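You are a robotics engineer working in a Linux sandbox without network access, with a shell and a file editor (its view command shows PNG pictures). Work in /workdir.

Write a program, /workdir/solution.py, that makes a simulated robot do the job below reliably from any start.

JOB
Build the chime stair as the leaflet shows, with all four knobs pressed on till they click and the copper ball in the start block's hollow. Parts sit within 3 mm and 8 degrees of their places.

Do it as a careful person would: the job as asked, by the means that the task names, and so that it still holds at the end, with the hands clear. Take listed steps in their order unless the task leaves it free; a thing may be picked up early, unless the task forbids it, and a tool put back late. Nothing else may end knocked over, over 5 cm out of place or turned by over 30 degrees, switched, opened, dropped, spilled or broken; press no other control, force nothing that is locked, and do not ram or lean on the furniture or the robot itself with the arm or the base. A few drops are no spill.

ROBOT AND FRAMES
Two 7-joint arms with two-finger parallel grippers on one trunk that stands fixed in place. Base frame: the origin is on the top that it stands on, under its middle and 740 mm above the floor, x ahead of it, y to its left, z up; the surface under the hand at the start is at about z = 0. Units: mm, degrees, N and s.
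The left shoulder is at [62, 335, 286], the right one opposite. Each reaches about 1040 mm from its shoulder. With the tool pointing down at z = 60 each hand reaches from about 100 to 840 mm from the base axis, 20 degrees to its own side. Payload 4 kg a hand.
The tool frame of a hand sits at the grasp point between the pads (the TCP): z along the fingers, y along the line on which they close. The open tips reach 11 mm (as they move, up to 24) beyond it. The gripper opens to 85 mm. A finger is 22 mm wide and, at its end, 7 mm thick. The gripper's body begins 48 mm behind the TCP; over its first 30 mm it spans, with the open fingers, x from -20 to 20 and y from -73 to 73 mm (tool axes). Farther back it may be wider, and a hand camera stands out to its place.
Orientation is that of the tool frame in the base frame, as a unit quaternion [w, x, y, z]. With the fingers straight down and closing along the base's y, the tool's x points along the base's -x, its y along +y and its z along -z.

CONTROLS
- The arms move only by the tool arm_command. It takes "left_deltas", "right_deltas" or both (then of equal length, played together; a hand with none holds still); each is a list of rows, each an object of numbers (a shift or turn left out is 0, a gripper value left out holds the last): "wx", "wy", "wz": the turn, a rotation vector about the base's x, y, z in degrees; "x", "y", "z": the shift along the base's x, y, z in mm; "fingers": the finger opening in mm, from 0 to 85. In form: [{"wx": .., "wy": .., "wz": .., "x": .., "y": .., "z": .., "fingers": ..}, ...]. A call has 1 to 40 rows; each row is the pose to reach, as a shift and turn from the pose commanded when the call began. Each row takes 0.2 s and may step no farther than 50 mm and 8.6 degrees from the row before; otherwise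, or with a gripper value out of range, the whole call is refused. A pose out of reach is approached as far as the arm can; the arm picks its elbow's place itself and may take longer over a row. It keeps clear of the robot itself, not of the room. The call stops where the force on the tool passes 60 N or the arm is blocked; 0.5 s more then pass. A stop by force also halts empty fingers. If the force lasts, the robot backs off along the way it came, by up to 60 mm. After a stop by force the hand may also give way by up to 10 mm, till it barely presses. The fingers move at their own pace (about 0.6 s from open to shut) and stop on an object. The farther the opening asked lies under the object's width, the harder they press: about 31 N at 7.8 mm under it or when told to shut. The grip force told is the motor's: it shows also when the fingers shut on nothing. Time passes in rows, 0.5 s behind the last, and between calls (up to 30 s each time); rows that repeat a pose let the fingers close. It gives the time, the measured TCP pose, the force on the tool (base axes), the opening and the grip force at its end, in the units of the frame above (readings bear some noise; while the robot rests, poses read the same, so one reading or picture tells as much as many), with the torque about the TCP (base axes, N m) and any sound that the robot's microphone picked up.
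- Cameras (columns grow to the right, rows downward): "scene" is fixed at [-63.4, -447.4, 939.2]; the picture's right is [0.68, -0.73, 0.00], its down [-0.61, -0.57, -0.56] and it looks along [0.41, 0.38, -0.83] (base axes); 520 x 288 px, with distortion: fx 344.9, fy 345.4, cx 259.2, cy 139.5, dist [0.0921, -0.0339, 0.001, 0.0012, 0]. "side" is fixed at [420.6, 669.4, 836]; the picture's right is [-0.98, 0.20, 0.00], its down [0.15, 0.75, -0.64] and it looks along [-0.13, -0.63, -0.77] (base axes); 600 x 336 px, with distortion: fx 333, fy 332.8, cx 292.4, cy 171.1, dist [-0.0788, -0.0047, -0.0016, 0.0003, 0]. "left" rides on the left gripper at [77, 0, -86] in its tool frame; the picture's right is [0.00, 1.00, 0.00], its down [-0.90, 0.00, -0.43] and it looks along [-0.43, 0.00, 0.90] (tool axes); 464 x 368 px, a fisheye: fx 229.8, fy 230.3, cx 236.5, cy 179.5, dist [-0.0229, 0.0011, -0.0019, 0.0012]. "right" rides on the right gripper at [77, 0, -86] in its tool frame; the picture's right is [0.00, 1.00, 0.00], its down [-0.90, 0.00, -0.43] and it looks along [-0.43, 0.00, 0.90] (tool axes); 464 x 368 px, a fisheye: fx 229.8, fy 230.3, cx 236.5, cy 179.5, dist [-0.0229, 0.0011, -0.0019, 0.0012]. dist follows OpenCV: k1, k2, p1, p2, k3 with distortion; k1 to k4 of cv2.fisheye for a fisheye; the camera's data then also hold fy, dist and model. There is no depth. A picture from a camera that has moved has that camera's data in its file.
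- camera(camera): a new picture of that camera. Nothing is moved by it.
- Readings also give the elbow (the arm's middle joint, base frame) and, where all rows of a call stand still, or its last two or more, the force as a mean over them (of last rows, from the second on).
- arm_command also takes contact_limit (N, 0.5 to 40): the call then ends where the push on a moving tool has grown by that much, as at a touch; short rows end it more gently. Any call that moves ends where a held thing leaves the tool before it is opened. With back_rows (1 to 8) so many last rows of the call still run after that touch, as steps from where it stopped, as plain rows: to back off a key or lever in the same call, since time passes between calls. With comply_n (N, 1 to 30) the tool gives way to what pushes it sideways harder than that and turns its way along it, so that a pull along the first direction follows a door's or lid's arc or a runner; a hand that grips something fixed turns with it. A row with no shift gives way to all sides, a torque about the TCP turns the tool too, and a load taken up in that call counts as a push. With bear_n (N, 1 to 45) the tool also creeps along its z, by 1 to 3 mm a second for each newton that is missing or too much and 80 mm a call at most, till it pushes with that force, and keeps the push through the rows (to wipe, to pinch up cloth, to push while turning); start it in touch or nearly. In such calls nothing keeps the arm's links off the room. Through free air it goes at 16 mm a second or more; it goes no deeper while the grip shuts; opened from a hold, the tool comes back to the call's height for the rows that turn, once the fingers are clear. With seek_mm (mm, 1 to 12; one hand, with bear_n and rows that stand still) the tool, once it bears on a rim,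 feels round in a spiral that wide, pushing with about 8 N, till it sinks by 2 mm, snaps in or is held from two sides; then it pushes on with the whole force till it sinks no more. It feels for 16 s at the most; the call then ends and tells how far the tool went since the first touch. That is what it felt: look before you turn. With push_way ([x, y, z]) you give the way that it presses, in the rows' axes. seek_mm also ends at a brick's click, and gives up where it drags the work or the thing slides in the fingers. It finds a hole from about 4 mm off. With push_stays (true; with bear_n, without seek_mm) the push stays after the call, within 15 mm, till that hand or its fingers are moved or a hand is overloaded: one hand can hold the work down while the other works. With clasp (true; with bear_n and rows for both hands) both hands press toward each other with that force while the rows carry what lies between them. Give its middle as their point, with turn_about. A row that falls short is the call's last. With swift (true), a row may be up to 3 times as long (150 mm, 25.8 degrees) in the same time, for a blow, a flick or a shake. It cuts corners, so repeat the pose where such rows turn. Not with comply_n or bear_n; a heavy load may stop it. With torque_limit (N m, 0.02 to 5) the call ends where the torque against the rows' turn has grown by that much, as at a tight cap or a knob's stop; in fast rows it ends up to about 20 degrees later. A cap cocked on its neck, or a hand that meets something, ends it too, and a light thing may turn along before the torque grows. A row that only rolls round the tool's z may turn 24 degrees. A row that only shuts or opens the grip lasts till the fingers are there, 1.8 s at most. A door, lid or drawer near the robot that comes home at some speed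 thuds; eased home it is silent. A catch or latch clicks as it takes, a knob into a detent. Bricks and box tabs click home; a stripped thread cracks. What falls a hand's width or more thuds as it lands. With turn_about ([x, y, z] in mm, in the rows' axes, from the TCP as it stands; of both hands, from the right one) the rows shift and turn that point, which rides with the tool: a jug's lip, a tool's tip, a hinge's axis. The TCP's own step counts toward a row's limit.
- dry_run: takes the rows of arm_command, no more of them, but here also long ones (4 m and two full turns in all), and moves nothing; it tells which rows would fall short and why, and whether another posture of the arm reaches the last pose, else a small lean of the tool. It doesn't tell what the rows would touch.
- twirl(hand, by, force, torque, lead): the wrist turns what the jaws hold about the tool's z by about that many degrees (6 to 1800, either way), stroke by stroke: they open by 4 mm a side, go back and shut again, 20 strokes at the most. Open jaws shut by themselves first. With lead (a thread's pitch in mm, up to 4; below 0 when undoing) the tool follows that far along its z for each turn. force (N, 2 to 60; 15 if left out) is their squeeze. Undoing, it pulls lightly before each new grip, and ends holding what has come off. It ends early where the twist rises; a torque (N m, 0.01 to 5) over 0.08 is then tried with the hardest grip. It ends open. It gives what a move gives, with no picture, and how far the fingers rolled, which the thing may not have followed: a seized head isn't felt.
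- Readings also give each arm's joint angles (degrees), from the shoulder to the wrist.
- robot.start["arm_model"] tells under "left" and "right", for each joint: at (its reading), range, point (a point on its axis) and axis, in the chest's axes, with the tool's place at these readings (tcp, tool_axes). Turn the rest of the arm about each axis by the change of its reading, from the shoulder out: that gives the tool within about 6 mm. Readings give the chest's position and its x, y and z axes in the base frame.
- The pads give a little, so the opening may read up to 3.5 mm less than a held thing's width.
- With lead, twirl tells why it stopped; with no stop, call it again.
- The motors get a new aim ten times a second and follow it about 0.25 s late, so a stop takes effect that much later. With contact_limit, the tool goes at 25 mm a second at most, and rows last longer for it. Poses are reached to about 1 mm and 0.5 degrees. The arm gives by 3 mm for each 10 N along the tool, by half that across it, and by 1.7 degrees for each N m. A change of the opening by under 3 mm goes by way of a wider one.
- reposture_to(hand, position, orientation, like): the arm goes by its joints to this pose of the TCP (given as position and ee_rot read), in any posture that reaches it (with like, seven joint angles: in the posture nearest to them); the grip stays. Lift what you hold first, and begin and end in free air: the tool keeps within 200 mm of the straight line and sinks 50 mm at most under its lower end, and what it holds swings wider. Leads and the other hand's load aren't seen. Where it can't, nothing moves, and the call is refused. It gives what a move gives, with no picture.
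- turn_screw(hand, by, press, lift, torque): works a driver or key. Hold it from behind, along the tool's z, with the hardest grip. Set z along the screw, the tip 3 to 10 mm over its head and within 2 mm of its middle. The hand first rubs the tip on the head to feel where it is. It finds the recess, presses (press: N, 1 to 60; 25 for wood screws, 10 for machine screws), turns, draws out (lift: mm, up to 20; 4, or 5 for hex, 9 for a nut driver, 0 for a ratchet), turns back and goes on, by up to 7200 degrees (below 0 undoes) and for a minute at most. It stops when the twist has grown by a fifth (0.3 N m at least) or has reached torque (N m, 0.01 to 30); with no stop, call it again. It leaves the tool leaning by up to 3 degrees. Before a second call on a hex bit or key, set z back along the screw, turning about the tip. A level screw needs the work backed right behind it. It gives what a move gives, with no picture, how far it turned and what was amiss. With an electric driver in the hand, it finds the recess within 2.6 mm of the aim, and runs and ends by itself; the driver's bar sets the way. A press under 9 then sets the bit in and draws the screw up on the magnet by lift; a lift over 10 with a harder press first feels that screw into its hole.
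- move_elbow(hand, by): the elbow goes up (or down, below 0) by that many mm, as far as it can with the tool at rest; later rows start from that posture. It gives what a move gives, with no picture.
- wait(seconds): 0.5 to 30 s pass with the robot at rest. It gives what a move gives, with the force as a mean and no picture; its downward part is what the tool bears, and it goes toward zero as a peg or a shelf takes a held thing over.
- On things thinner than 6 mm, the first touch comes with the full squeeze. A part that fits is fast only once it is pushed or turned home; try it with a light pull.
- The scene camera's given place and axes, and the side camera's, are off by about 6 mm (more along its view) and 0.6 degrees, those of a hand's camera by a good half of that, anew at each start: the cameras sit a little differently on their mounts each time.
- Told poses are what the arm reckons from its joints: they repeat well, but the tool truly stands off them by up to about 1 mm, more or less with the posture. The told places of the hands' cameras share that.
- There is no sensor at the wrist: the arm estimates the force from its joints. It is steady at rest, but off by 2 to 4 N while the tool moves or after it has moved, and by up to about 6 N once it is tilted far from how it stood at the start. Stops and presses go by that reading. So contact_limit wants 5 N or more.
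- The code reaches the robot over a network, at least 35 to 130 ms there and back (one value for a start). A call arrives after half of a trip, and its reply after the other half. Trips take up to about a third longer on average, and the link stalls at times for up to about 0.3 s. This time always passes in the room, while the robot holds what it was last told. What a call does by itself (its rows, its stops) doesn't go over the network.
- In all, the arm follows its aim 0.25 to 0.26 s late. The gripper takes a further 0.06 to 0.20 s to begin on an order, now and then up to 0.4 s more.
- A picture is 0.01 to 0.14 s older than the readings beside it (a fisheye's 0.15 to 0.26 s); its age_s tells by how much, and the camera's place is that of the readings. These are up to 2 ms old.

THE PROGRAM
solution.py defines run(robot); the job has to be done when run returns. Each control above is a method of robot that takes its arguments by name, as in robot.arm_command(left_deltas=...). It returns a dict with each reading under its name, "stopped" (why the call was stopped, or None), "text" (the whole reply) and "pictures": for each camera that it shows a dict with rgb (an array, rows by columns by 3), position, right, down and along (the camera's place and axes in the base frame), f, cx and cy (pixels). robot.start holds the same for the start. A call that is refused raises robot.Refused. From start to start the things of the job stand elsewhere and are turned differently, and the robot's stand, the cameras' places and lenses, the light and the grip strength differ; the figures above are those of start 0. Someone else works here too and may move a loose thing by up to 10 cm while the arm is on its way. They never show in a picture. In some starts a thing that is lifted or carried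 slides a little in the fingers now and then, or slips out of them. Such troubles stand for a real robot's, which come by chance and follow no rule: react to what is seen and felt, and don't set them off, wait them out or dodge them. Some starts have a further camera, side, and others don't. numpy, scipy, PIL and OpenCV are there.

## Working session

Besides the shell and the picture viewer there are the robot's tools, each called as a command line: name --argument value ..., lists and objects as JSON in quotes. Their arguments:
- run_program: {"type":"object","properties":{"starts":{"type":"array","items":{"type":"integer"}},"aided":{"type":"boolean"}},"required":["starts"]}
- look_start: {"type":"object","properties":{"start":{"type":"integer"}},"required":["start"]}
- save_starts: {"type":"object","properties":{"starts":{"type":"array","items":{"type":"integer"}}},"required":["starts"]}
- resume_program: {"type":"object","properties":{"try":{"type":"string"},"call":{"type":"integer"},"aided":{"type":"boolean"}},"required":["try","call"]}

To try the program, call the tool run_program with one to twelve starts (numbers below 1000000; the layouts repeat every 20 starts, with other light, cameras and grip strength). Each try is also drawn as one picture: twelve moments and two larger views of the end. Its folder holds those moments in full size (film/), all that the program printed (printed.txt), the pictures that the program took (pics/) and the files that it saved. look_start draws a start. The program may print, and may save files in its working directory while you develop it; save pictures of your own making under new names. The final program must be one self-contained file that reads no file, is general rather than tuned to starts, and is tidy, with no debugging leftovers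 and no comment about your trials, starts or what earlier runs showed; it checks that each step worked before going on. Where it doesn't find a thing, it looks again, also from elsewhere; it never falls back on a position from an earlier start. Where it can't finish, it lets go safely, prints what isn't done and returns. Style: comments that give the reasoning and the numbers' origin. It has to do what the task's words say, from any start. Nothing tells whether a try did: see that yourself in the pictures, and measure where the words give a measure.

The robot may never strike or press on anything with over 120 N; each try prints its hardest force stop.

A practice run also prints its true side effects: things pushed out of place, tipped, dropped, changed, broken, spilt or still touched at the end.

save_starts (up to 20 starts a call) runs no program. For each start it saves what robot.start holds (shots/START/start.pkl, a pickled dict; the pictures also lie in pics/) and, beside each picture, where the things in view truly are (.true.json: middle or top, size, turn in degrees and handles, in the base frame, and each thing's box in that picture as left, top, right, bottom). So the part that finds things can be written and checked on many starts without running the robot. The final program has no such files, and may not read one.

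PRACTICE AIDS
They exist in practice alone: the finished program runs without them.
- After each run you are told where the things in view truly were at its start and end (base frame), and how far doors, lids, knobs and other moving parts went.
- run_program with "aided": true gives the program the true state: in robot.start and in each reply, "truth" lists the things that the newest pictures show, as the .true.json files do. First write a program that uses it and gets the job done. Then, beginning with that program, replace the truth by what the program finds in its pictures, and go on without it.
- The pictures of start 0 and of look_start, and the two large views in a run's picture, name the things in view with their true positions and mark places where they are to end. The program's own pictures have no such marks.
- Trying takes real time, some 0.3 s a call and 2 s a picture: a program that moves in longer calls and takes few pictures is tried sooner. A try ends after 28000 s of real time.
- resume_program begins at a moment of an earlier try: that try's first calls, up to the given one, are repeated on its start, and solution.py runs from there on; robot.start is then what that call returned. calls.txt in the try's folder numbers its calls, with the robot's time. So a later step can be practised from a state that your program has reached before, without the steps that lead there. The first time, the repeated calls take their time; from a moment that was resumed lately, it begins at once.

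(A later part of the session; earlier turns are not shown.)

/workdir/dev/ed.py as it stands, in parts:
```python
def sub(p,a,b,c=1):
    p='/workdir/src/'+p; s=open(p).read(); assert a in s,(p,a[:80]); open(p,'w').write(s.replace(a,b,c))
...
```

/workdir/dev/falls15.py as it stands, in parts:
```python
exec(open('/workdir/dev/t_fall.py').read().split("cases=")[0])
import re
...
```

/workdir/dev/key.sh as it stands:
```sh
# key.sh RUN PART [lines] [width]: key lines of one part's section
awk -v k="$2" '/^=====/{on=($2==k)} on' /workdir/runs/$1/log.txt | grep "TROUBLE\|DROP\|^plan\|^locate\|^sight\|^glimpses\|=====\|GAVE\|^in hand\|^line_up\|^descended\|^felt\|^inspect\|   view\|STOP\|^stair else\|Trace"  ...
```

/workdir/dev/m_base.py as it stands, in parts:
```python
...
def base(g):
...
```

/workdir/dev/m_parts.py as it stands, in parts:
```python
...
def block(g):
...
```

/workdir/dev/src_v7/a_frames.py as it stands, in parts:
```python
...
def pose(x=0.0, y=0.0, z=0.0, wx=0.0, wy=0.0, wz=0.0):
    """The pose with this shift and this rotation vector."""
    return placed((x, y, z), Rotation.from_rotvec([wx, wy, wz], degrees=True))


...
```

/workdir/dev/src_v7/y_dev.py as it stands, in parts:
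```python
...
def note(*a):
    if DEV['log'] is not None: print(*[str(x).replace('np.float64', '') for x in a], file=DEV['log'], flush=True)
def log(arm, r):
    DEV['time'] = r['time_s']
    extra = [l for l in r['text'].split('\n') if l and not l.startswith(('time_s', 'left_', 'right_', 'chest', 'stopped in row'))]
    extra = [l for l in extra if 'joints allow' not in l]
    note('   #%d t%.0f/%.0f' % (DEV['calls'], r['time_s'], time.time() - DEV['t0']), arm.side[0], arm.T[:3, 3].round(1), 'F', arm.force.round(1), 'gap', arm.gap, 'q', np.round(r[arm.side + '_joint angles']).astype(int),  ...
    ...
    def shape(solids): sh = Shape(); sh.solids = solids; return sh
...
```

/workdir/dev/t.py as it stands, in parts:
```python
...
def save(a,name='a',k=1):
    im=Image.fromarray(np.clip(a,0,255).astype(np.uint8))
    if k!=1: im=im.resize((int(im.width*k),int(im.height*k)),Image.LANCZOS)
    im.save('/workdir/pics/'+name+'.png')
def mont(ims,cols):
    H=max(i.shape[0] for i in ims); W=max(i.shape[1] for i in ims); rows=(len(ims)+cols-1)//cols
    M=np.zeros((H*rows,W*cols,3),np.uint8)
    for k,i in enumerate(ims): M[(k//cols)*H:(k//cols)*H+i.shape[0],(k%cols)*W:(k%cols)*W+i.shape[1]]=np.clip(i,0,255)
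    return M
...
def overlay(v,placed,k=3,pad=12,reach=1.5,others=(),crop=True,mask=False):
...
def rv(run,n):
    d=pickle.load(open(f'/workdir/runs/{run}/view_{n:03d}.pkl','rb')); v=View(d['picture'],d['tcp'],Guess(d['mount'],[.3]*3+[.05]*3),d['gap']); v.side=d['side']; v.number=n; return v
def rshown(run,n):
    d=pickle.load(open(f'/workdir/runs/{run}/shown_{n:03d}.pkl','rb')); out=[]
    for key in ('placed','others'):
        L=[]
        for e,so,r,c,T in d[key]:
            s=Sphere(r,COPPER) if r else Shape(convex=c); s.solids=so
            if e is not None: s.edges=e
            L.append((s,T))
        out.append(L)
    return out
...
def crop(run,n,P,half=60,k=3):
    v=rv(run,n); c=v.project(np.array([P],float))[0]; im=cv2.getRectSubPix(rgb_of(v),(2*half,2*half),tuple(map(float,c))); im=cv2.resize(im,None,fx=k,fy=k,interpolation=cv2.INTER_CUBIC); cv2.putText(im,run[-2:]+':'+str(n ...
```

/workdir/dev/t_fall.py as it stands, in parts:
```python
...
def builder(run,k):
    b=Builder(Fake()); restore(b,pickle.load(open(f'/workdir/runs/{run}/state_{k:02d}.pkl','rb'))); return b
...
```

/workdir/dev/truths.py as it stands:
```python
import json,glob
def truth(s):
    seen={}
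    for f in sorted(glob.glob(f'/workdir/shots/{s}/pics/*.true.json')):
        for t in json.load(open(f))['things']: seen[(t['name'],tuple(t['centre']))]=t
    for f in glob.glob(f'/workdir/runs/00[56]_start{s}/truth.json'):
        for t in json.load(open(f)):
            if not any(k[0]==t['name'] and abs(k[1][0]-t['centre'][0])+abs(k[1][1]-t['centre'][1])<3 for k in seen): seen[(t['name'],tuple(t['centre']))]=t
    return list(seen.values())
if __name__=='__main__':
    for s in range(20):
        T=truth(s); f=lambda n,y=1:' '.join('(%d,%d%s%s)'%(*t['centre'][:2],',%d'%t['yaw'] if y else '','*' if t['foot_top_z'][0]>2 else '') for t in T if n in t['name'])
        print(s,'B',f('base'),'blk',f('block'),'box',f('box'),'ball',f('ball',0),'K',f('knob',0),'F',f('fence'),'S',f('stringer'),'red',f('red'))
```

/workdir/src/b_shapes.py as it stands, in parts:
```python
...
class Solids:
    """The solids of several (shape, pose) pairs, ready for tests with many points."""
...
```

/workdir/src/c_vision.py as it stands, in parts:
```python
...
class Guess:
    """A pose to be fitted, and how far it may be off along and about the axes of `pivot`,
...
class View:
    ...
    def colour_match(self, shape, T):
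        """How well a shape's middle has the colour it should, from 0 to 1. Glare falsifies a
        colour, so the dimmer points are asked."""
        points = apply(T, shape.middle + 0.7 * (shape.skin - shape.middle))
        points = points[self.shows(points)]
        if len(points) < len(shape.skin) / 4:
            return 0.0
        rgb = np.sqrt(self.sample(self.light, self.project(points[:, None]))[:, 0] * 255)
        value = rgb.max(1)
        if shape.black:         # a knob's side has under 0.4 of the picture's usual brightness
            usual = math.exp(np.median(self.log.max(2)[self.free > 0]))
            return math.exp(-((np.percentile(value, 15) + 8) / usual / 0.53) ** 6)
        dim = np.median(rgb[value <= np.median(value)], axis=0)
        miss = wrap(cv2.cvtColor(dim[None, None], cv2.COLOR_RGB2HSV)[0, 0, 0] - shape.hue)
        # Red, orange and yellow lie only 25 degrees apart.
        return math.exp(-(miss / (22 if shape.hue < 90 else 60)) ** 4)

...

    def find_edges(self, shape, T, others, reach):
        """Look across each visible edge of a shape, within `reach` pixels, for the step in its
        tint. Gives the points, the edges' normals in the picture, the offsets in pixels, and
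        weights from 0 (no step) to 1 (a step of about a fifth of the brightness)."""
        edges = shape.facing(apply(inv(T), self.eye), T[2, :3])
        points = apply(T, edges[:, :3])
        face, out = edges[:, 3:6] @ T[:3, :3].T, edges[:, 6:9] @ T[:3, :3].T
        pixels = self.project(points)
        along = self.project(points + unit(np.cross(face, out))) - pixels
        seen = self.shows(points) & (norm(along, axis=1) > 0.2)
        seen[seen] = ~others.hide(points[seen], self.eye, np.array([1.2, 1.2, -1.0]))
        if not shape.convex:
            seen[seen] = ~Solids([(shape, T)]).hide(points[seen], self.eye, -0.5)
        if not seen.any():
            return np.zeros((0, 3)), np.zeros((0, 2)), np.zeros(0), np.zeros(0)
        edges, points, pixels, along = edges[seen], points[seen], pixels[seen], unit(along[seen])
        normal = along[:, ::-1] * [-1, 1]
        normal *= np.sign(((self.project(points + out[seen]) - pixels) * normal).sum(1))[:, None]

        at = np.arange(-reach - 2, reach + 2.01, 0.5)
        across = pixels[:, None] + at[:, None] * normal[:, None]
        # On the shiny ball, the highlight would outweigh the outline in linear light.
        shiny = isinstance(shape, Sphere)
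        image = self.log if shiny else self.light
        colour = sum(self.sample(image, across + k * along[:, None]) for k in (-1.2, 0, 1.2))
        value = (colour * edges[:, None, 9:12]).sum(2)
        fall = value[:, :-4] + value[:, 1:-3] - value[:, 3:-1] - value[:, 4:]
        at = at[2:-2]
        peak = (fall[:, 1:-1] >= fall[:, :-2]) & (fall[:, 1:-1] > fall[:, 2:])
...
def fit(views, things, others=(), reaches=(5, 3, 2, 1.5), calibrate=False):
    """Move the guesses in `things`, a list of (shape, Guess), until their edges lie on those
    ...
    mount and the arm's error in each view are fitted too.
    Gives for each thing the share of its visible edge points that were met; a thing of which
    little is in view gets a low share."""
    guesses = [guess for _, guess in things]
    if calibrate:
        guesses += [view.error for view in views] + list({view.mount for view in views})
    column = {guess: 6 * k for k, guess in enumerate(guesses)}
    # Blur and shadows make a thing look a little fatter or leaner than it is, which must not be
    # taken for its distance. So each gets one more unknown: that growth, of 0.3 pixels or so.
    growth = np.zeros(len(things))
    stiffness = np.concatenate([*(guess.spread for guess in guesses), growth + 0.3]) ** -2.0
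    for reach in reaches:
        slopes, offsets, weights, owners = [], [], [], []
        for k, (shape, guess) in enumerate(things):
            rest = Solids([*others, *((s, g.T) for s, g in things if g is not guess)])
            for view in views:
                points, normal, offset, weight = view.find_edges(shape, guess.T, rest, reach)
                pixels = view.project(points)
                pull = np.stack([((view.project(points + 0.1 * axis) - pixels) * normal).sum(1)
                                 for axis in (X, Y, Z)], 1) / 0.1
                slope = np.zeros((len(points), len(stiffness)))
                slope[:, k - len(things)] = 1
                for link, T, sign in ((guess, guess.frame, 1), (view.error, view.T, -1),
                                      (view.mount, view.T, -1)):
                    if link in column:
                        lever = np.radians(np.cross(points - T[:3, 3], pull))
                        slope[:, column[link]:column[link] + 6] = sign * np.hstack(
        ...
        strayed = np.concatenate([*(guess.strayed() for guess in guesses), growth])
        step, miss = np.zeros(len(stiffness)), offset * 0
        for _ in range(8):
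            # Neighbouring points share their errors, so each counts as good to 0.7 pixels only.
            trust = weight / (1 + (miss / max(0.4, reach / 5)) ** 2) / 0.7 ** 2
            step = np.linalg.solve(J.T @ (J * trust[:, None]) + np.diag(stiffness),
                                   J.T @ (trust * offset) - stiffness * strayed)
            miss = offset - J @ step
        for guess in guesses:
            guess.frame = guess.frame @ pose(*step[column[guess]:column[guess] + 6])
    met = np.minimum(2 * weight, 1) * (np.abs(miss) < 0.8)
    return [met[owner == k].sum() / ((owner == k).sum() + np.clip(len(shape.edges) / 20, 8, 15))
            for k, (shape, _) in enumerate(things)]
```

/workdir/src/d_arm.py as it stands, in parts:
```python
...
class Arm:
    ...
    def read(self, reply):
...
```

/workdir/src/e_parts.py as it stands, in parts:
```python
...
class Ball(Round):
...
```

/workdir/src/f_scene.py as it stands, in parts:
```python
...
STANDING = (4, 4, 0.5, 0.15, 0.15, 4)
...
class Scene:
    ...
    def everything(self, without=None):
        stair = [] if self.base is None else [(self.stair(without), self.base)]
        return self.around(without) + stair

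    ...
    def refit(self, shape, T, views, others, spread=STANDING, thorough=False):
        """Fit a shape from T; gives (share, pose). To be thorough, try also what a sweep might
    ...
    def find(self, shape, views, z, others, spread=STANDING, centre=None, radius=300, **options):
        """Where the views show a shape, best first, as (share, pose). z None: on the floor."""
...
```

```bash
cd /workdir; grep "=====" runs/016_start76/log.txt | tail -2; awk '/^===== 16/{on=1} on' runs/016_start76/log.txt | sed 's/np.float64//g' | cut -c1-200 | grep -v "^cmd" | head -70; grep -A1 "^spot knob" runs/016_start76/log.txt | cut -c1-330 | head -8
```

```text
===== 15 knob call 558 t 943.1
===== 16 knob call 592 t 1023.2
===== 16 knob call 592 t 1023.2
plan knob left 5.0 [   0.01   -4.     28.8   127.37 -127.19   -0.  ] (4.5, 4, 0) None
route 63104 [[146, 119, 164], [432, -86, 164]]
   #593 t1054/2146 l [145.3 118.4 164.1] F [-0.2 -1.4  0.2] gap 25.2 q [ 62   3  -6 135   0  43  22]  
   #594 t1056/2147 l [145.3 118.4 164. ] F [-0.2 -1.1  0.4] gap 27.9 q [ 62   3  -6 135   0  43  22]  
swing [432. -86. 164.] -90 [48. 40.  0. 74.  0. 65. 42.]
   #595 t1059/2151 l [432.1 -85.8 163.6] F [ 0.5 -0.2  1.7] gap 27.9 q [47 41 -2 74  2 66 41]  
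   #596 t1060/2152 l [432.2 -85.9 164. ] F [ 0.3 -0.6  1.5] gap 27.9 q [47 41 -2 74  2 66 41]  
   view 91
sight knob 0.45
spot knob
find [] next [(0.45)]
TROUBLE knob it is not where it was
route 115616 [[432, -86, 164], [430, 255, 151], [370, 477, 260]]
   #598 t1062/2156 l [432.2 -85.9 163.8] F [ 0.6 -0.9  1.5] gap 85.2 q [47 41 -2 74  2 66 41]  
swing [430. 255. 151.] -90 [ 11.  21.   0. 113.  -0.  46.  79.]
   #599 t1064/2159 l [430.3 255.3 150.8] F [ 1.8 -1.3  0.1] gap 85.2 q [ 10  21  -2 113   1  46  78]  
swing [370. 477. 260.] -90 [-25.   8.   0. 107.   0.  65. 115.]
   #600 t1067/2161 l [369.8 477.6 259.8] F [ 1.1 -2.7  0.1] gap 85.2 q [-25   8   1 107   0  65 116]  
route 69456 [[330, -330, 260], [432, -82, 210]]
swing [432. -82. 210.] -56 [ 34.  24.   0.  95.   0.  61. -90.]
   #601 t1077/2171 r [431.8 -82.1 209.4] F [-1.6  0.2  0.7] gap 85.2 q [ 34  24   1  95   0  61 -89]  
   #602 t1078/2172 r [431.8 -82.2 209.5] F [-1.6 -0.1  1.1] gap 85.2 q [ 34  24   1  95   0  61 -89]  
   view 92
spot knob
find [((0.56), [432.0, -82.4, 4.0], -0.0)] next [(0.35)]
route 29300 [[432, -82, 210], [520, 0, 210]]
swing [520.   0. 210.] -54 [ 36.  39.   0.  68.  -0.  73. -90.]
   #604 t1080/2177 r [520.3  -0.4 209.6] F [ 0.4 -0.2  0.6] gap 85.2 q [ 36  39   1  68  -1  73 -90]  
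   #605 t1081/2178 r [520.1  -0.3 210.3] F [0.2 0.4 0.7] gap 85.2 q [ 36  39   1  68  -1  73 -90]  
   view 93
spot knob
find [((0.8), [432.4, -82.6, 4.0], 0.2)] next [(0.27)]
route 44408 [[520, 0, 210], [330, 0, 210]]
swing [330.   0. 210.] -39 [ 51.  21.   0.  99.   0.  60. -90.]
   #607 t1084/2182 r [329.8  -0.  210.6] F [ 0.9  0.5 -0.7] gap 85.2 q [ 49  22  -2  99   0  60 -90]  
   #608 t1085/2183 r [330.1   0.1 210.5] F [ 0.3  0.5 -0.3] gap 85.2 q [ 49  22  -2  98   0  60 -90]  
   view 94
spot knob
find [((0.74), [432.0, -81.4, 4.0], 0.0)] next [(0.0)]
route 61421 [[330, 0, 210], [520, -190, 210]]
swing [ 520. -190.  210.] -73 [ 17.  28.   0.  88.  -0.  64. -90.]
   #610 t1088/2188 r [ 520.  -190.1  209.8] F [-0.6  1.3  1.6] gap 85.2 q [ 17  28   1  88   0  64 -89]  
   #611 t1089/2189 r [ 520.3 -190.2  210.1] F [-1.1  0.8  0.6] gap 85.2 q [ 17  28   1  88  -1  64 -89]  
   view 95
spot knob
find [((0.58), [430.8, -80.7, 4.0], 0.1)] next [(0.42)]
route 44226 [[520, -190, 210], [330, -190, 210]]
swing [ 330. -190.  210.] -63 [ 27.   7.   0. 119.   0.  54. -90.]
   #613 t1091/2194 r [ 329.6 -189.7  210. ] F [ 0.3 -0.7  0.7] gap 85.2 q [ 24   7  -4 119   1  54 -91]  
   #614 t1092/2195 r [ 329.9 -189.8  209.7] F [ 0.6 -0.4  0.4] gap 85.2 q [ 24   7  -4 119   0  54 -91]  
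   view 96
spot knob
find [] next [(0.39)]
route 65711 [[330, -190, 210], [347, -106, 151], [434, 93, 210]]
swing [ 347. -106.  151.] -52 [ 38.  20.   0. 115.   0.  45. -90.]
   #616 t1094/2198 r [ 347.2 -105.3  150.2] F [-1.1 -0.8  1.7] gap 85.2 q [ 37  20  -1 115   1  45 -91]  
swing [434.  93. 210.] -41 [ 49.  39.   0.  69.  -0.  73. -90.]
   #617 t1097/2201 r [433.8  92.2 209.4] F [-0.8 -0.6  1.1] gap 85.2 q [ 48  39  -1  68   1  73 -91]  
   #618 t1098/2202 r [433.8  92.2 209.8] F [-0.9 -0.1  1.1] gap 85.2 q [ 48  39  -1  69   1  72 -91]  
   view 97
spot knob
find [((0.8), [432.9, -82.4, 4.0], -0.2)] next [(0.0)]
route 34022 [[434, 92, 210], [330, 190, 210]]
swing [330. 190. 210.] -27 [ 63.  42.   0.  63.  -0.  75. -90.]
   #620 t1100/2205 r [330.  189.7 209.7] F [ 0.9 -2.   1.9] gap 85.2 q [ 62  42  -1  62   1  76 -90]  
   #621 t1101/2206 r [329.9 190.  210. ] F [ 0.2 -1.4  1.1] gap 85.2 q [ 62  42  -1  62   1  76 -90]  
   view 98
spot knob
find [] next [(0.0)]
spot knob
find [((0.9), [424.0, -13.2, 0.2], 0.2), ((0.89), [296.9, -406.2, -0.0], 0.1), ((0.85), [179.2, -97.0, -0.3], 0.4), ((0.82), [432.0, -82.2, 4.2], 0.1), ((0.66), [482.2, -114.0, 4.0], -0.5), ((0.6), [480.6, -308.6, 4.0], 0.0)] next [(0.49)]
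--
spot knob
find [] next [(0.45)]
--
spot knob
find [((0.56), [432.0, -82.4, 4.0], -0.0)] next [(0.35)]
```

```bash
cd /workdir && bash dev/key.sh 016_start85 10 30 200; echo; awk '/^===== 16/{on=1} on' runs/016_start85/log.txt | grep "TROUBLE\|^plan\|^locate\|^sight\|^glimpses\|^inspect\|   view\|STOP\|^descen" | sed 's/np.float64//g; s/array//g; s/  */ /g' | awk '/^ view/{printf "v%s ",$2; next} {print}' | cut -c1-170 | head -70
```

```text
===== 10 ball call 437 t 783.5
plan ball left 2.8 [0. 0. 25.69 169.15 -61.54 -0.] (5.0, 0, 0) None
v67 sight ball 0.75 [-0.09 0.29 -0.04 -0. -0. -0.] [136.18 -164.37 0.04 0. -0. -0.02]
v68 sight ball 0.62 [-0.8 0.2 -0.1 -0. -0. -0.] [135.38 -164.17 -0.06 -0. -0. -0.02]
v69 line_up 0.33 load [-0.49 0. 0.19 0. 0. 0.] off [1.3 1.12 49.29 0.08 -0.28 -0.25]
v70 line_up 0.26 load [-0.07 -0.04 -1.81 -0. 0. 0.] off [-0.15 -0.69 8.64 -0.26 0.08 -0.17]
descended [0.76 -0.26 1.44 0.45 0.07 0.32]
v71 inspect ball 0.59 [-0.47 0.35 -0.77 -0.04 -0.21 -0.]

plan knob right 3.0 [ -0. 0. 28.8 169.4 60.85 0. ] (4.5, 0, 0) None
v94 sight knob 0.78 [-0.08 -1.19 -0.02 -0. 0.01 0.12] [160.02 -58.65 -0.08 -0. 0.02 0.61]
v95 sight knob 0.79 [ 0.06 -0.26 -0.12 0. 0.01 0.16] [160.08 -58.91 -0.2 -0. 0.02 0.77]
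v96 v97 descended [-0.27 -0.07 -0.08 -0.26 0.35 -0.38]
v98 inspect purple bar 0.62 [ 0.09 -0.4 0.01 -0. 0. -0.05]
inspect blue bar 0.72 [ 0.24 0.08 -0.02 0. -0. -0.08]
inspect green bar 0.74 [ 0.39 0.15 0. 0. 0. -0. ]
inspect yellow bar 0.8 [ 0.55 0.49 -0.03 0.01 -0. -0.39]
inspect orange bar 0.49 [ 0.18 -0.17 -0.04 0.01 0. -0.06]
inspect red bar 0.56 [ 1.91 0.39 0.08 0. 0. -0.65]
inspect start block 0.77 [ 0.29 -0.12 0.04 -0.14 0.1 0.41]
inspect end box 0.47 [ 0.03 -0.06 0.21 -0.23 -0.14 -0.57]
inspect ball 0.31 [-0.11 -0.47 0.15 0.05 -0.05 -0. ]
inspect fence 0.62 [-0.59 -0.25 -0.01 0. -0.01 0.18]
inspect fence 0.57 [-0.33 -0.44 -0.01 -0.01 -0.01 -0.12]
inspect knob 0.68 [ 0.12 -0.49 -0.22 -0.14 -0.02 -0.01]
inspect knob 0.78 [ 0.51 -0.31 -0.02 -0.29 0.05 -0.01]
inspect knob 0.0 [ 0. 0. 0. -0. -0. 0.]
inspect knob 0.27 [-0.02 -0.14 0. 0.03 -0.01 0. ]
v99 inspect red bar 0.53 [-1.88 0.91 0.17 -0.02 -0.01 -1.5 ]
inspect ball 0.0 [0. 0. 0. 0. 0. 0.]
inspect knob 0.6 [-0.26 -0.42 0.67 0.08 0.06 0.01]
inspect knob 0.52 [-0.73 0.3 0.42 0.15 0.26 0.01]
v100 inspect red bar 0.81 [-0.24 0.59 0.02 -0.01 -0.01 -0.39]
inspect ball 0.0 [ 0. 0. 0. -0. -0. 0.]
v101 glimpses [((0.55), ([ 454., -127., 88.])), ((0.5), ([495., 23., 24.])), ((0.49), ([481., 30., 46.])), ((0.48), ([460., 41., 81.])), ((0.47), ([ 505., -120., 43.]))]
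v102 locate ball 0.56 [ 493.46 -142.61 12.09] 0 (4, 4, 6, 0.15, 0.15, 4)
plan ball left 7.1 [ -0.01 -7. 25.69 127.2 -127.36 -0. ] (5.0, 7, 0) None
v103 locate ball 0.49 [ 494.06 -144.3 12.27] 0 (4, 4, 0.5, 0.15, 0.15, 4)
sight ball 0.0
TROUBLE ball it is not where it was
v104 glimpses [((0.36), ([ 515., -134., 22.])), ((0.25), ([ 514., -140., 44.])), ((0.0), ([ 513., -130., 4.])), ((0.0), ([ 576., -155., 22.])), ((0.0), ([ 579., -151., 4.
v105 glimpses [((0.0), ([ 667., -169., 4.])), ((0.0), ([ 664., -189., 85.])), ((0.0), ([ 673., -174., 85.])), ((0.0), ([ 684., -184., 45.])), ((0.0), ([ 696., -165., 45.]
v106 glimpses [((0.69), ([ 506., -145., 39.])), ((0.56), ([ 508., -117., 39.])), ((0.55), ([ 505., -132., 43.])), ((0.46), ([ 466., -158., 83.])), ((0.44), ([ 486., -154.
v107 locate ball 0.61 [ 514.21 -129.07 52.53] 0 (4, 4, 6, 0.15, 0.15, 4)
plan ball left 5.6 [ -0. -4. 25.69 127.21 -127.35 -0. ] (5.0, 4, 0) None
v108 locate ball 0.55 [ 505.75 -145.12 40.31] 0 (4, 4, 6, 0.15, 0.15, 4)
sight ball 0.5 [ 15.77 -8.33 -12.45 0. 0. 0. ] [ 505.81 -144.88 33.93 0. 0. -89.94]
TROUBLE ball it lies otherwise than it seemed
plan ball left 5.1 [ 0.06 -4. 25.69 128.17 -126.38 -0. ] (5.0, 4, 0) None
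v109 locate ball 0.62 [ 506.73 -116.76 39.89] 0 (4, 4, 6, 0.15, 0.15, 4)
sight ball 0.47 [-28.26 1.14 -0.95 -0. -0. -0.01] [ 506.91 -116.62 32.98 -0. 0. -89.94]
TROUBLE ball it lies otherwise than it seemed
plan ball left 5.4 [ -0.01 -4. 25.69 127.08 -127.48 -0. ] (5.0, 4, 0) None
v110 locate ball 0.57 [ 506.97 -116.99 39.39] 0 (4, 4, 0.5, 0.15, 0.15, 4)
sight ball 0.41 [ 0.81 0. 0. -0. -0. -0. ] [ 506.92 -117.42 32.98 -0. 0. -89.94]
v111 locate ball 0.51 [ 507.19 -117.3 39.44] 0 (4, 4, 0.5, 0.15, 0.15, 4)
sight ball 0.41 [ 0.5 0.4 0.14 0. -0. -0.04] [ 507.32 -117.92 33.12 -0. -0. -89.99]
 #745 t1416/2546 l [ 503.4 -117.7 64.6] F [-1.6 -1.6 2.8] gap 25.5 q [ 44 57 -3 60 3 63 133] STOP stopped in row 8 (left hand): the force on the tool changed by as much a
TROUBLE ball something is in the way
plan ball left 7.6 [ 0.1 -7. 25.69 128.23 -126.32 -0. ] (5.0, 7, 0) None
v112 locate ball 0.55 [ 506.02 -144.92 40.43] 0 (4, 4, 6, 0.15, 0.15, 4)
sight ball 0.5 [26.73 -0.6 1.29 0. 0. 0.01] [ 506.72 -144.65 34.42 0. -0. -89.98]
TROUBLE ball it lies otherwise than it seemed
plan ball left 7.6 [ 0.1 -7. 25.69 128.22 -126.33 -0. ] (5.0, 7, 0) None
v113 locate ball 0.46 [ 506.11 -145.03 40.05] 0 (4, 4, 6, 0.15, 0.15, 4)
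sight ball 0.0
TROUBLE ball it is not where it was
v114 glimpses [((0.0), ([ 531., -136., 22.])), ((0.0), ([ 532., -142., 45.])), ((0.0), ([ 531., -130., 4.])), ((0.0), ([ 592., -158., 45.])), ((0.0), ([ 597., -152., 22.]
v115 glimpses [((0.0), ([ 590., -149., 4.])), ((0.0), ([574., -37., 22.])), ((0.0), ([576., -25., 4.])), ((0.0), ([ 674., -166., 85.])), ((0.0), ([ 706., -185., 85.]))]
v116 glimpses [((0.59), ([ 504., -155., 73.])), ((0.58), ([ 521., -121., 45.])), ((0.5), ([ 503., -131., 74.])), ((0.5), ([506., 39., 83.])), ((0.41), ([ 521., -135., 46.
v117 locate ball 0.56 [ 504.57 -136.88 26.97] 0 (10, 10, 10, 6, 6, 6)
TROUBLE ball no way to take it was found
v118 glimpses [((0.0), ([ 529., -133., 4.])), ((0.0), ([ 531., -137., 22.])), ((0.0), ([ 532., -142., 45.])), ((0.0), ([ 594., -161., 22.])), ((0.0), ([ 597., -158., 4.])
v119 glimpses [((0.0), ([ 528., -130., 4.])), ((0.0), ([ 529., -134., 22.])), ((0.0), ([ 591., -148., 4.])), ((0.0), ([ 675., -164., 85.])), ((0.0), ([ 685., -131., 85.])
v120 glimpses [((0.48), ([527., 47., 46.])), ((0.4), ([ 533., -119., 82.])), ((0.47), ([530., 65., 85.])), ((0.46), ([524., 71., 45.])), ((0.36), ([506., 12., 5.]))]
v121 locate ball 0.45 [506.16 25.34 26.6 ] 0 (10, 10, 10, 6, 6, 6)
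v122 locate ball 0.58 [ 530.96 -124.16 75.09] 0 (4, 4, 6, 0.15, 0.15, 4)
plan ball left 9.0 [ -0.02 -7. 25.69 127.1 -127.46 -0. ] (5.0, 7, 0) None
v123 locate ball 0.37 [ 530.72 -124.07 75.13] 0 (4, 4, 0.5, 0.15, 0.15, 4)
```

```bash
cd /workdir && export OMP_NUM_THREADS=1; awk '/^===== 16/{on=1} on' runs/016_start76/log.txt | sed 's/np.float64//g; s/array//g' | awk '/view 12[0-9]/{on=1} on' | grep -v "^cmd" | cut -c1-200 | tail -48 | head -34; cat > /tmp/v.py <<'E'
exec(open('/workdir/dev/t.py').read())
ims=[crop('016_start76',n,(432,-82,10),30,4) for n in (91,92,93,95)]
ims+=[crop('016_start85',n,(270,63,98),30,4) for n in (71,98,99,100,101)]
save(mont(ims,5))
E
python3 /tmp/v.py
```

```text
TROUBLE knob the robot refused a move (it found no way there; nothing moved)
route 35287 [[86, -135, 151], [-106, -123, 170]]
swing [-106. -123.  170.] 122 [110.  31.   0.  91.   0.  58. 128.]
TROUBLE knob the robot refused a move (it found no way there; nothing moved)
route 35287 [[86, -135, 151], [-106, -123, 170]]
swing [-106. -123.  170.] 122 [110.  31.   0.  91.   0.  58. 128.]
TROUBLE knob the robot refused a move (it found no way there; nothing moved)
route 35287 [[86, -135, 151], [-106, -123, 170]]
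swing [-106. -123.  170.] 122 [110.  31.   0.  91.   0.  58. 128.]
TROUBLE knob the robot refused a move (it found no way there; nothing moved)
route 35287 [[86, -135, 151], [-106, -123, 170]]
swing [-106. -123.  170.] 122 [110.  31.   0.  91.   0.  58. 128.]
TROUBLE knob the robot refused a move (it found no way there; nothing moved)
route 35287 [[86, -135, 151], [-106, -123, 170]]
swing [-106. -123.  170.] 122 [110.  31.   0.  91.   0.  58. 128.]
TROUBLE knob the robot refused a move (it found no way there; nothing moved)
route 35287 [[86, -135, 151], [-106, -123, 170]]
swing [-106. -123.  170.] 122 [110.  31.   0.  91.   0.  58. 128.]
TROUBLE knob the robot refused a move (it found no way there; nothing moved)
route 35287 [[86, -135, 151], [-106, -123, 170]]
swing [-106. -123.  170.] 122 [110.  31.   0.  91.   0.  58. 128.]
TROUBLE knob the robot refused a move (it found no way there; nothing moved)
route 35287 [[86, -135, 151], [-106, -123, 170]]
swing [-106. -123.  170.] 122 [110.  31.   0.  91.   0.  58. 128.]
TROUBLE knob the robot refused a move (it found no way there; nothing moved)
route 35287 [[86, -135, 151], [-106, -123, 170]]
swing [-106. -123.  170.] 122 [110.  31.   0.  91.   0.  58. 128.]
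TROUBLE knob the robot refused a move (it found no way there; nothing moved)
route 35287 [[86, -135, 151], [-106, -123, 170]]
swing [-106. -123.  170.] 122 [110.  31.   0.  91.   0.  58. 128.]
TROUBLE knob the robot refused a move (it found no way there; nothing moved)
Traceback (most recent call last):
  File "solution.py", line 2384, in run
    builder.build()
```

View /workdir/pics/a.png

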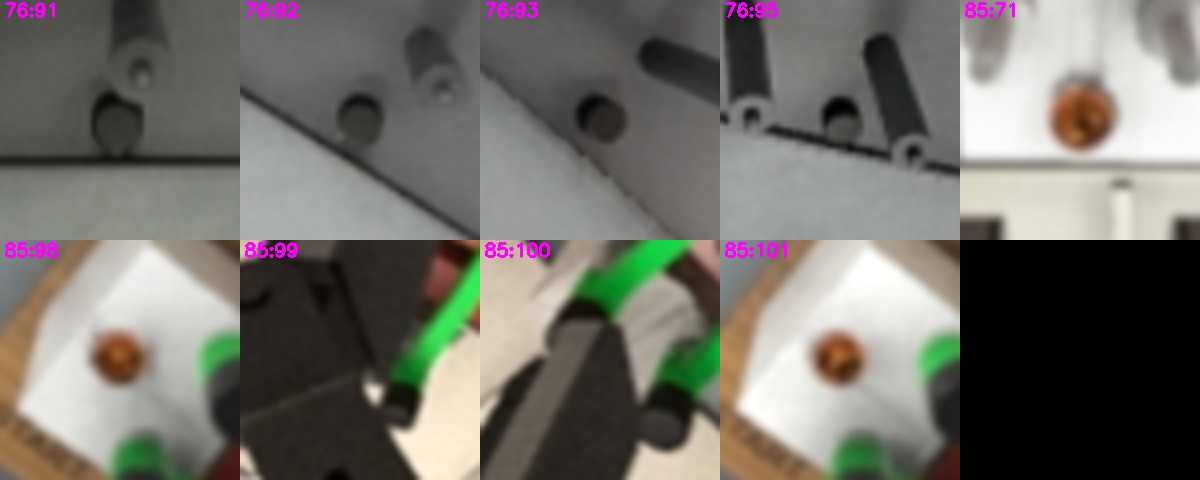

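```bash
cd /workdir && export OMP_NUM_THREADS=1; cat > /tmp/v.py <<'E'
import sys; sys.argv=['x']
exec(open('/workdir/dev/t_fall.py').read().split('cases=')[0])
import re
b=builder('016_start85',16); sc=b.scene; ball=sc.ball; v=rv('016_start85',98); T=sc.base@ball.seat
g=Guess(T,(1,1,2,1,2,1)); print(fit([v],[(ball.shape,g)],sc.everything(ball)))
P,n,o,w=v.find_edges(ball.shape,g.T,Solids(sc.everything(ball)),2.5); print(len(P),o.round(1),w.round(1))
ims=[overlay(v,[(ball.shape,g.T)],k=-300,others=sc.everything(ball))]
b=builder('016_start76',16); sc=b.scene; p=sc.parts[16]; v=rv('016_start76',91)
s,T=sc.refit(p.shape,p.T,[v],sc.everything(p)); print(s,v.colour_match(p.shape,T)); ims.append(overlay(v,[(p.shape,T)],k=-300,others=sc.everything(p)))
save(mont(ims,2))
# ball shares in all inspect lines
import collections
for f in sorted(glob.glob('/workdir/runs/01[456]*/log.txt')):
    t=open(f).read().replace('np.float64',''); print(f.split('/')[-2][-2:],re.findall(r'inspect ball ([\d.]+)',t)[:4],re.findall(r'sight ball ([\d.]+)',t)[:3],end=' | ')
E
python3 /tmp/v.py; awk '/^===== 16/{on=1} on' runs/016_start76/log.txt | sed 's/np.float64//g; s/array//g' | grep "^plan\|TROUBLE\|^locate\|^sight\|^glimp\|view" | awk '/^   view/{printf "v%s ",$2; next} {print}' | cut -c1-200 | head -20
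```

```text
[np.float64(0.3125)]
24 [-1.6 -1.1 -0.6 -0.3 -0.1  0.  -0.  -0.2 -0.2 -0.5 -0.9 -1.1 -1.5 -2.1 -2.9 -3.2  0.   0.   0.   0.   0.  -3.2 -2.6 -2.1] [1. 1. 1. 1. 1. 1. 1. 1. 1. 1. 1. 1. 1. 1. 1. 1. 0. 0. 0. 0. 0. 1. 1. 1.]
0.4533531420853879 0.7418505961397256
51 ['0.69', '0.66'] ['0.75', '0.75'] | 52 [] [] | 53 ['0.75', '0.69'] ['0.75', '0.72'] | 54 ['0.53'] ['0.75', '0.75'] | 55 ['0.75'] ['0.69', '0.69'] | 56 [] [] | 57 ['0.72', '0.72'] ['0.75', '0.75'] | 58 ['0.75', '0.75'] ['0.75', '0.75'] | 59 [] [] | 62 ['0.75', '0.66'] ['0.75', '0.75'] | 63 ['0.56', '0.75'] ['0.75', '0.75'] | 68 ['0.41', '0.69'] ['0.69', '0.69'] | 60 [] [] | 61 ['0.75'] ['0.75', '0.75'] | 64 ['0.59'] ['0.71', '0.68', '0.54'] | 65 ['0.62'] ['0.75', '0.75'] | 66 ['0.69'] ['0.75', '0.66'] | 67 ['0.66'] ['0.72', '0.75'] | 69 ['0.75'] ['0.72', '0.72'] | 70 ['0.62'] ['0.75', '0.5', '1.0'] | 72 ['0.56'] ['0.75', '0.72'] | 73 [] [] | 74 ['0.66'] ['0.75', '0.62'] | 75 ['0.66'] ['0.75', '0.75', '0.59'] | 76 ['0.75'] ['0.75', '0.69'] | 77 ['0.75', '0.59'] ['0.75', '0.75'] | 78 ['0.75', '0.5'] ['0.75', '0.75'] | 79 ['0.75', '0.44'] ['0.75', '0.75'] | 80 ['0.66', '0.62'] ['0.75', '0.53'] | 81 ['0.69', '0.72'] ['0.75', '0.75'] | 82 ['0.75', '0.59'] ['0.75', '0.75'] | 83 ['0.75', '0.75'] ['0.75', '0.75'] | 84 ['0.75', '0.75'] ['0.72', '0.71', '0.52'] | 85 ['0.59', '0.31', '0.0', '0.0'] ['0.75', '0.62', '0.0'] | 86 ['0.75', '0.75'] ['0.75', '0.75'] | 87 ['0.66', '0.62'] ['0.75', '0.69'] | plan knob left 5.0 [   0.01   -4.     28.8   127.37 -127.19   -0.  ] (4.5, 4, 0) None
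v91 sight knob 0.45
TROUBLE knob it is not where it was
v92 v93 v94 v95 v96 v97 v98 v99 v100 v101 v102 v103 sight knob 0.46
v104 v105 v106 v107 v108 v109 v110 v111 v112 v113 v114 v115 v116 v117 v118 v119 v120 v121 v122 v123 glimpses [((0.4), ([26., 39., 34.])), ((0.35), ([ 51., -32.,  90.])), ((0.34), ([43., 29., 55.])), (
v124 locate knob 0.38 [49.47 34.84 92.67] 90 (4, 4, 6, 0.15, 0.15, 4)
v125 glimpses [((0.44), ([227., -68.,   8.])), ((0.43), ([231., -61.,  25.])), ((0.43), ([ 24., -37.,  49.])), ((0.0), ([142.,  91.,  64.])), ((0.0), ([ 76., -17.,  91.]))]
v126 locate knob 0.48 [224.85 -73.75   3.9 ] 1 (10, 10, 10, 6, 6, 6)
v127 locate knob 0.54 [  4.67 -54.64 106.3 ] 0 (4, 4, 6, 0.15, 0.15, 4)
TROUBLE knob no way to take it was found
TROUBLE knob the robot refused a move (it found no way there; nothing moved)
TROUBLE knob the robot refused a move (it found no way there; nothing moved)
TROUBLE knob the robot refused a move (it found no way there; nothing moved)
TROUBLE knob the robot refused a move (it found no way there; nothing moved)
TROUBLE knob the robot refused a move (it found no way there; nothing moved)
TROUBLE knob the robot refused a move (it found no way there; nothing moved)
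TROUBLE knob the robot refused a move (it found no way there; nothing moved)
TROUBLE knob the robot refused a move (it found no way there; nothing moved)
TROUBLE knob the robot refused a move (it found no way there; nothing moved)
TROUBLE knob the robot refused a move (it found no way there; nothing moved)
```

View /workdir/pics/a.png

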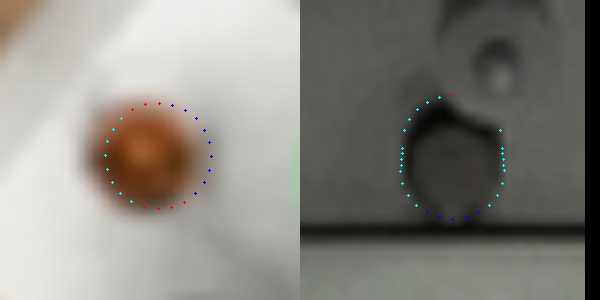

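```bash
cd /workdir && export OMP_NUM_THREADS=1 OPENBLAS_NUM_THREADS=1 && cat > dev/t_ball.py <<'E'
exec(open('/workdir/dev/t.py').read())
import re,collections,os
R=collections.defaultdict(list); ball=Ball(None).shape
for run in sorted(glob.glob('/workdir/runs/01[456]*')):
    n=None; name=None; r=run.split('/')[-1]; txt=open(run+'/log.txt').read(); txt=txt[:txt.find('===== 11')]
    for l in txt.split('\n'):
        if l.startswith('   view'): n=int(l.split()[1])
        if l.startswith('plan'): name=l.split()[1]
        if name=='ball' and l.startswith(('sight ball','line_up','inspect ball')) and os.path.exists(f'{run}/shown_{n:03d}.pkl'):
            kind=l.split()[0]; v=rv(r,n); P,O=rshown(r,n); sh,T=P[-1]; others=O+P[:-1]
            g=Guess(T,STANDING if kind=='sight' else (.5,.5,.4,.03,.04,.03) if kind=='line_up' else (1,1,2,1,2,1)); s,=fit([v],[(ball,g)],others,reaches=(6,4,2.5,1.5))
            R[kind].append((s,norm((g.T-T)[:3,3]),*(inv(v.tool)[:3,:3]@(g.T-T)[:3,3]),r[-2:],n))
for k,v in R.items():
    a=np.array([x[:5] for x in v]); print(k,len(v),'share',np.percentile(a[:,0],[0,5,20,50]),'shift',np.percentile(a[:,1],[50,90,100]),'mean',a[:,2:5].mean(0),'worst',[(round(float(x[0]),2),x[5],x[6]) for x in sorted(v)[:5]])
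E
python3 dev/t_ball.py; python3 - <<'E'
exec(open('dev/ed.py').read())
sub('c_vision.py','''        if shape.black:         # a knob's side has under 0.4 of the picture's usual brightness
            usual = math.exp(np.median(self.log.max(2)[self.free > 0]))
            return math.exp(-((np.percentile(value, 15) + 8) / usual / 0.53) ** 6)
''','''        if shape.black:         # a knob has under half of the picture's usual brightness
            usual = math.exp(np.median(self.log.max(2)[self.free > 0]))
            return np.interp((np.percentile(value, 15) + 8) / usual, (0.5, 0.7), (1, 0))
''')
sub('c_vision.py','''    def find_edges(self, shape, T, others, reach):
        """Look across each visible edge of a shape, within `reach` pixels, for the step in its
        tint. Gives the points, the edges' normals in the picture, the offsets in pixels, and
        weights from 0 (no step) to 1 (a step of about a fifth of the brightness)."""''','''    def find_edges(self, shape, T, others, reach, grown=0.0):
        """Look across each visible edge of a shape that is `grown` by some pixels, within `reach`
        pixels, for the step in its tint. Gives the points, the edges' normals in the picture, the
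        offsets in pixels, and weights from 0 (no step) to 1 (about a fifth of the brightness)."""''')
sub('c_vision.py','across = pixels[:, None] + at[:, None] * normal[:, None]','across = pixels[:, None] + (at[:, None] + grown) * normal[:, None]')
sub('c_vision.py','''    # taken for its distance. So each gets one more unknown: that growth, of 0.3 pixels or so.
    growth = np.zeros(len(things))
    stiffness = np.concatenate([*(guess.spread for guess in guesses), growth + 0.3]) ** -2.0
''','''    # taken for its distance. So each gets one more unknown: that growth, of 0.3 pixels or so.
    # The ball mirrors what is round it, and loses up to 1.5 pixels on the white block.
    growth = np.zeros(len(things))
    leeway = [1.0 if isinstance(shape, Sphere) else 0.3 for shape, _ in things]
    stiffness = np.concatenate([*(guess.spread for guess in guesses), leeway]) ** -2.0
''')
sub('c_vision.py','''                points, normal, offset, weight = view.find_edges(shape, guess.T, rest, reach)
''','''                points, normal, offset, weight = view.find_edges(
                    shape, guess.T, rest, reach, growth[k])
''')
sub('c_vision.py','''        for guess in guesses:
            guess.frame = guess.frame @ pose(*step[column[guess]:column[guess] + 6])
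''','''        for guess in guesses:
            guess.frame = guess.frame @ pose(*step[column[guess]:column[guess] + 6])
        growth += step[-len(things):]
''')
E
python3 dev/t_ball.py; sed -i '/^import collections/,$d' /tmp/v.py; sed -i '/^# ball shares/d' /tmp/v.py; python3 /tmp/v.py | cut -c1-200
```

```text
sight 68 share [0.5  0.57 0.69 0.75] shift [0.04 0.12 0.56] mean [-0.01  0.01  0.03] worst [(0.5, '64', 63), (0.5, '70', 80), (0.53, '80', 64), (0.56, '84', 67), (0.59, '75', 84)]
line_up 62 share [0.22 0.28 0.37 0.49] shift [0.08 0.18 0.26] mean [-0.05  0.02  0.  ] worst [(0.22, '80', 65), (0.28, '69', 133), (0.28, '77', 69), (0.28, '85', 70), (0.28, '77', 70)]
inspect 31 share [0.42 0.53 0.62 0.69] shift [0.59 0.74 1.3 ] mean [-0.23 -0.03  0.54] worst [(0.42, '82', 75), (0.5, '85', 71), (0.56, '63', 70), (0.56, '68', 73), (0.56, '54', 70)]
sight 68 share [0.5  0.62 0.71 0.75] shift [0.03 0.17 0.65] mean [0.05 0.01 0.  ] worst [(0.5, '84', 67), (0.53, '80', 64), (0.55, '64', 63), (0.59, '70', 80), (0.66, '76', 65)]
line_up 62 share [0.29 0.39 0.44 0.53] shift [0.09 0.38 0.71] mean [-0.02  0.03 -0.  ] worst [(0.29, '58', 71), (0.35, '58', 70), (0.37, '61', 84), (0.39, '82', 73), (0.39, '54', 69)]
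inspect 31 share [0.66 0.67 0.72 0.75] shift [0.11 0.43 0.88] mean [-0.06 -0.04  0.02] worst [(0.66, '65', 93), (0.66, '72', 94), (0.69, '70', 106), (0.69, '64', 70), (0.69, '63', 70)]
[np.float64(0.75)]
24 [-1.4 -1.3 -1.5 -1.6 -1.6 -1.7 -1.7 -1.8 -1.8 -1.7 -1.6 -1.5 -1.4 -1.4 -1.5 -1.8 -1.8 -1.8 -1.8 -1.8 -1.9 -1.8 -1.6 -1.5] [1. 1. 1. 1. 1. 1. 1. 1. 1. 1. 1. 1. 1. 1. 1. 1. 1. 1. 1. 1. 1. 1. 1. 1.]
0.6111111111111112 1.0
```

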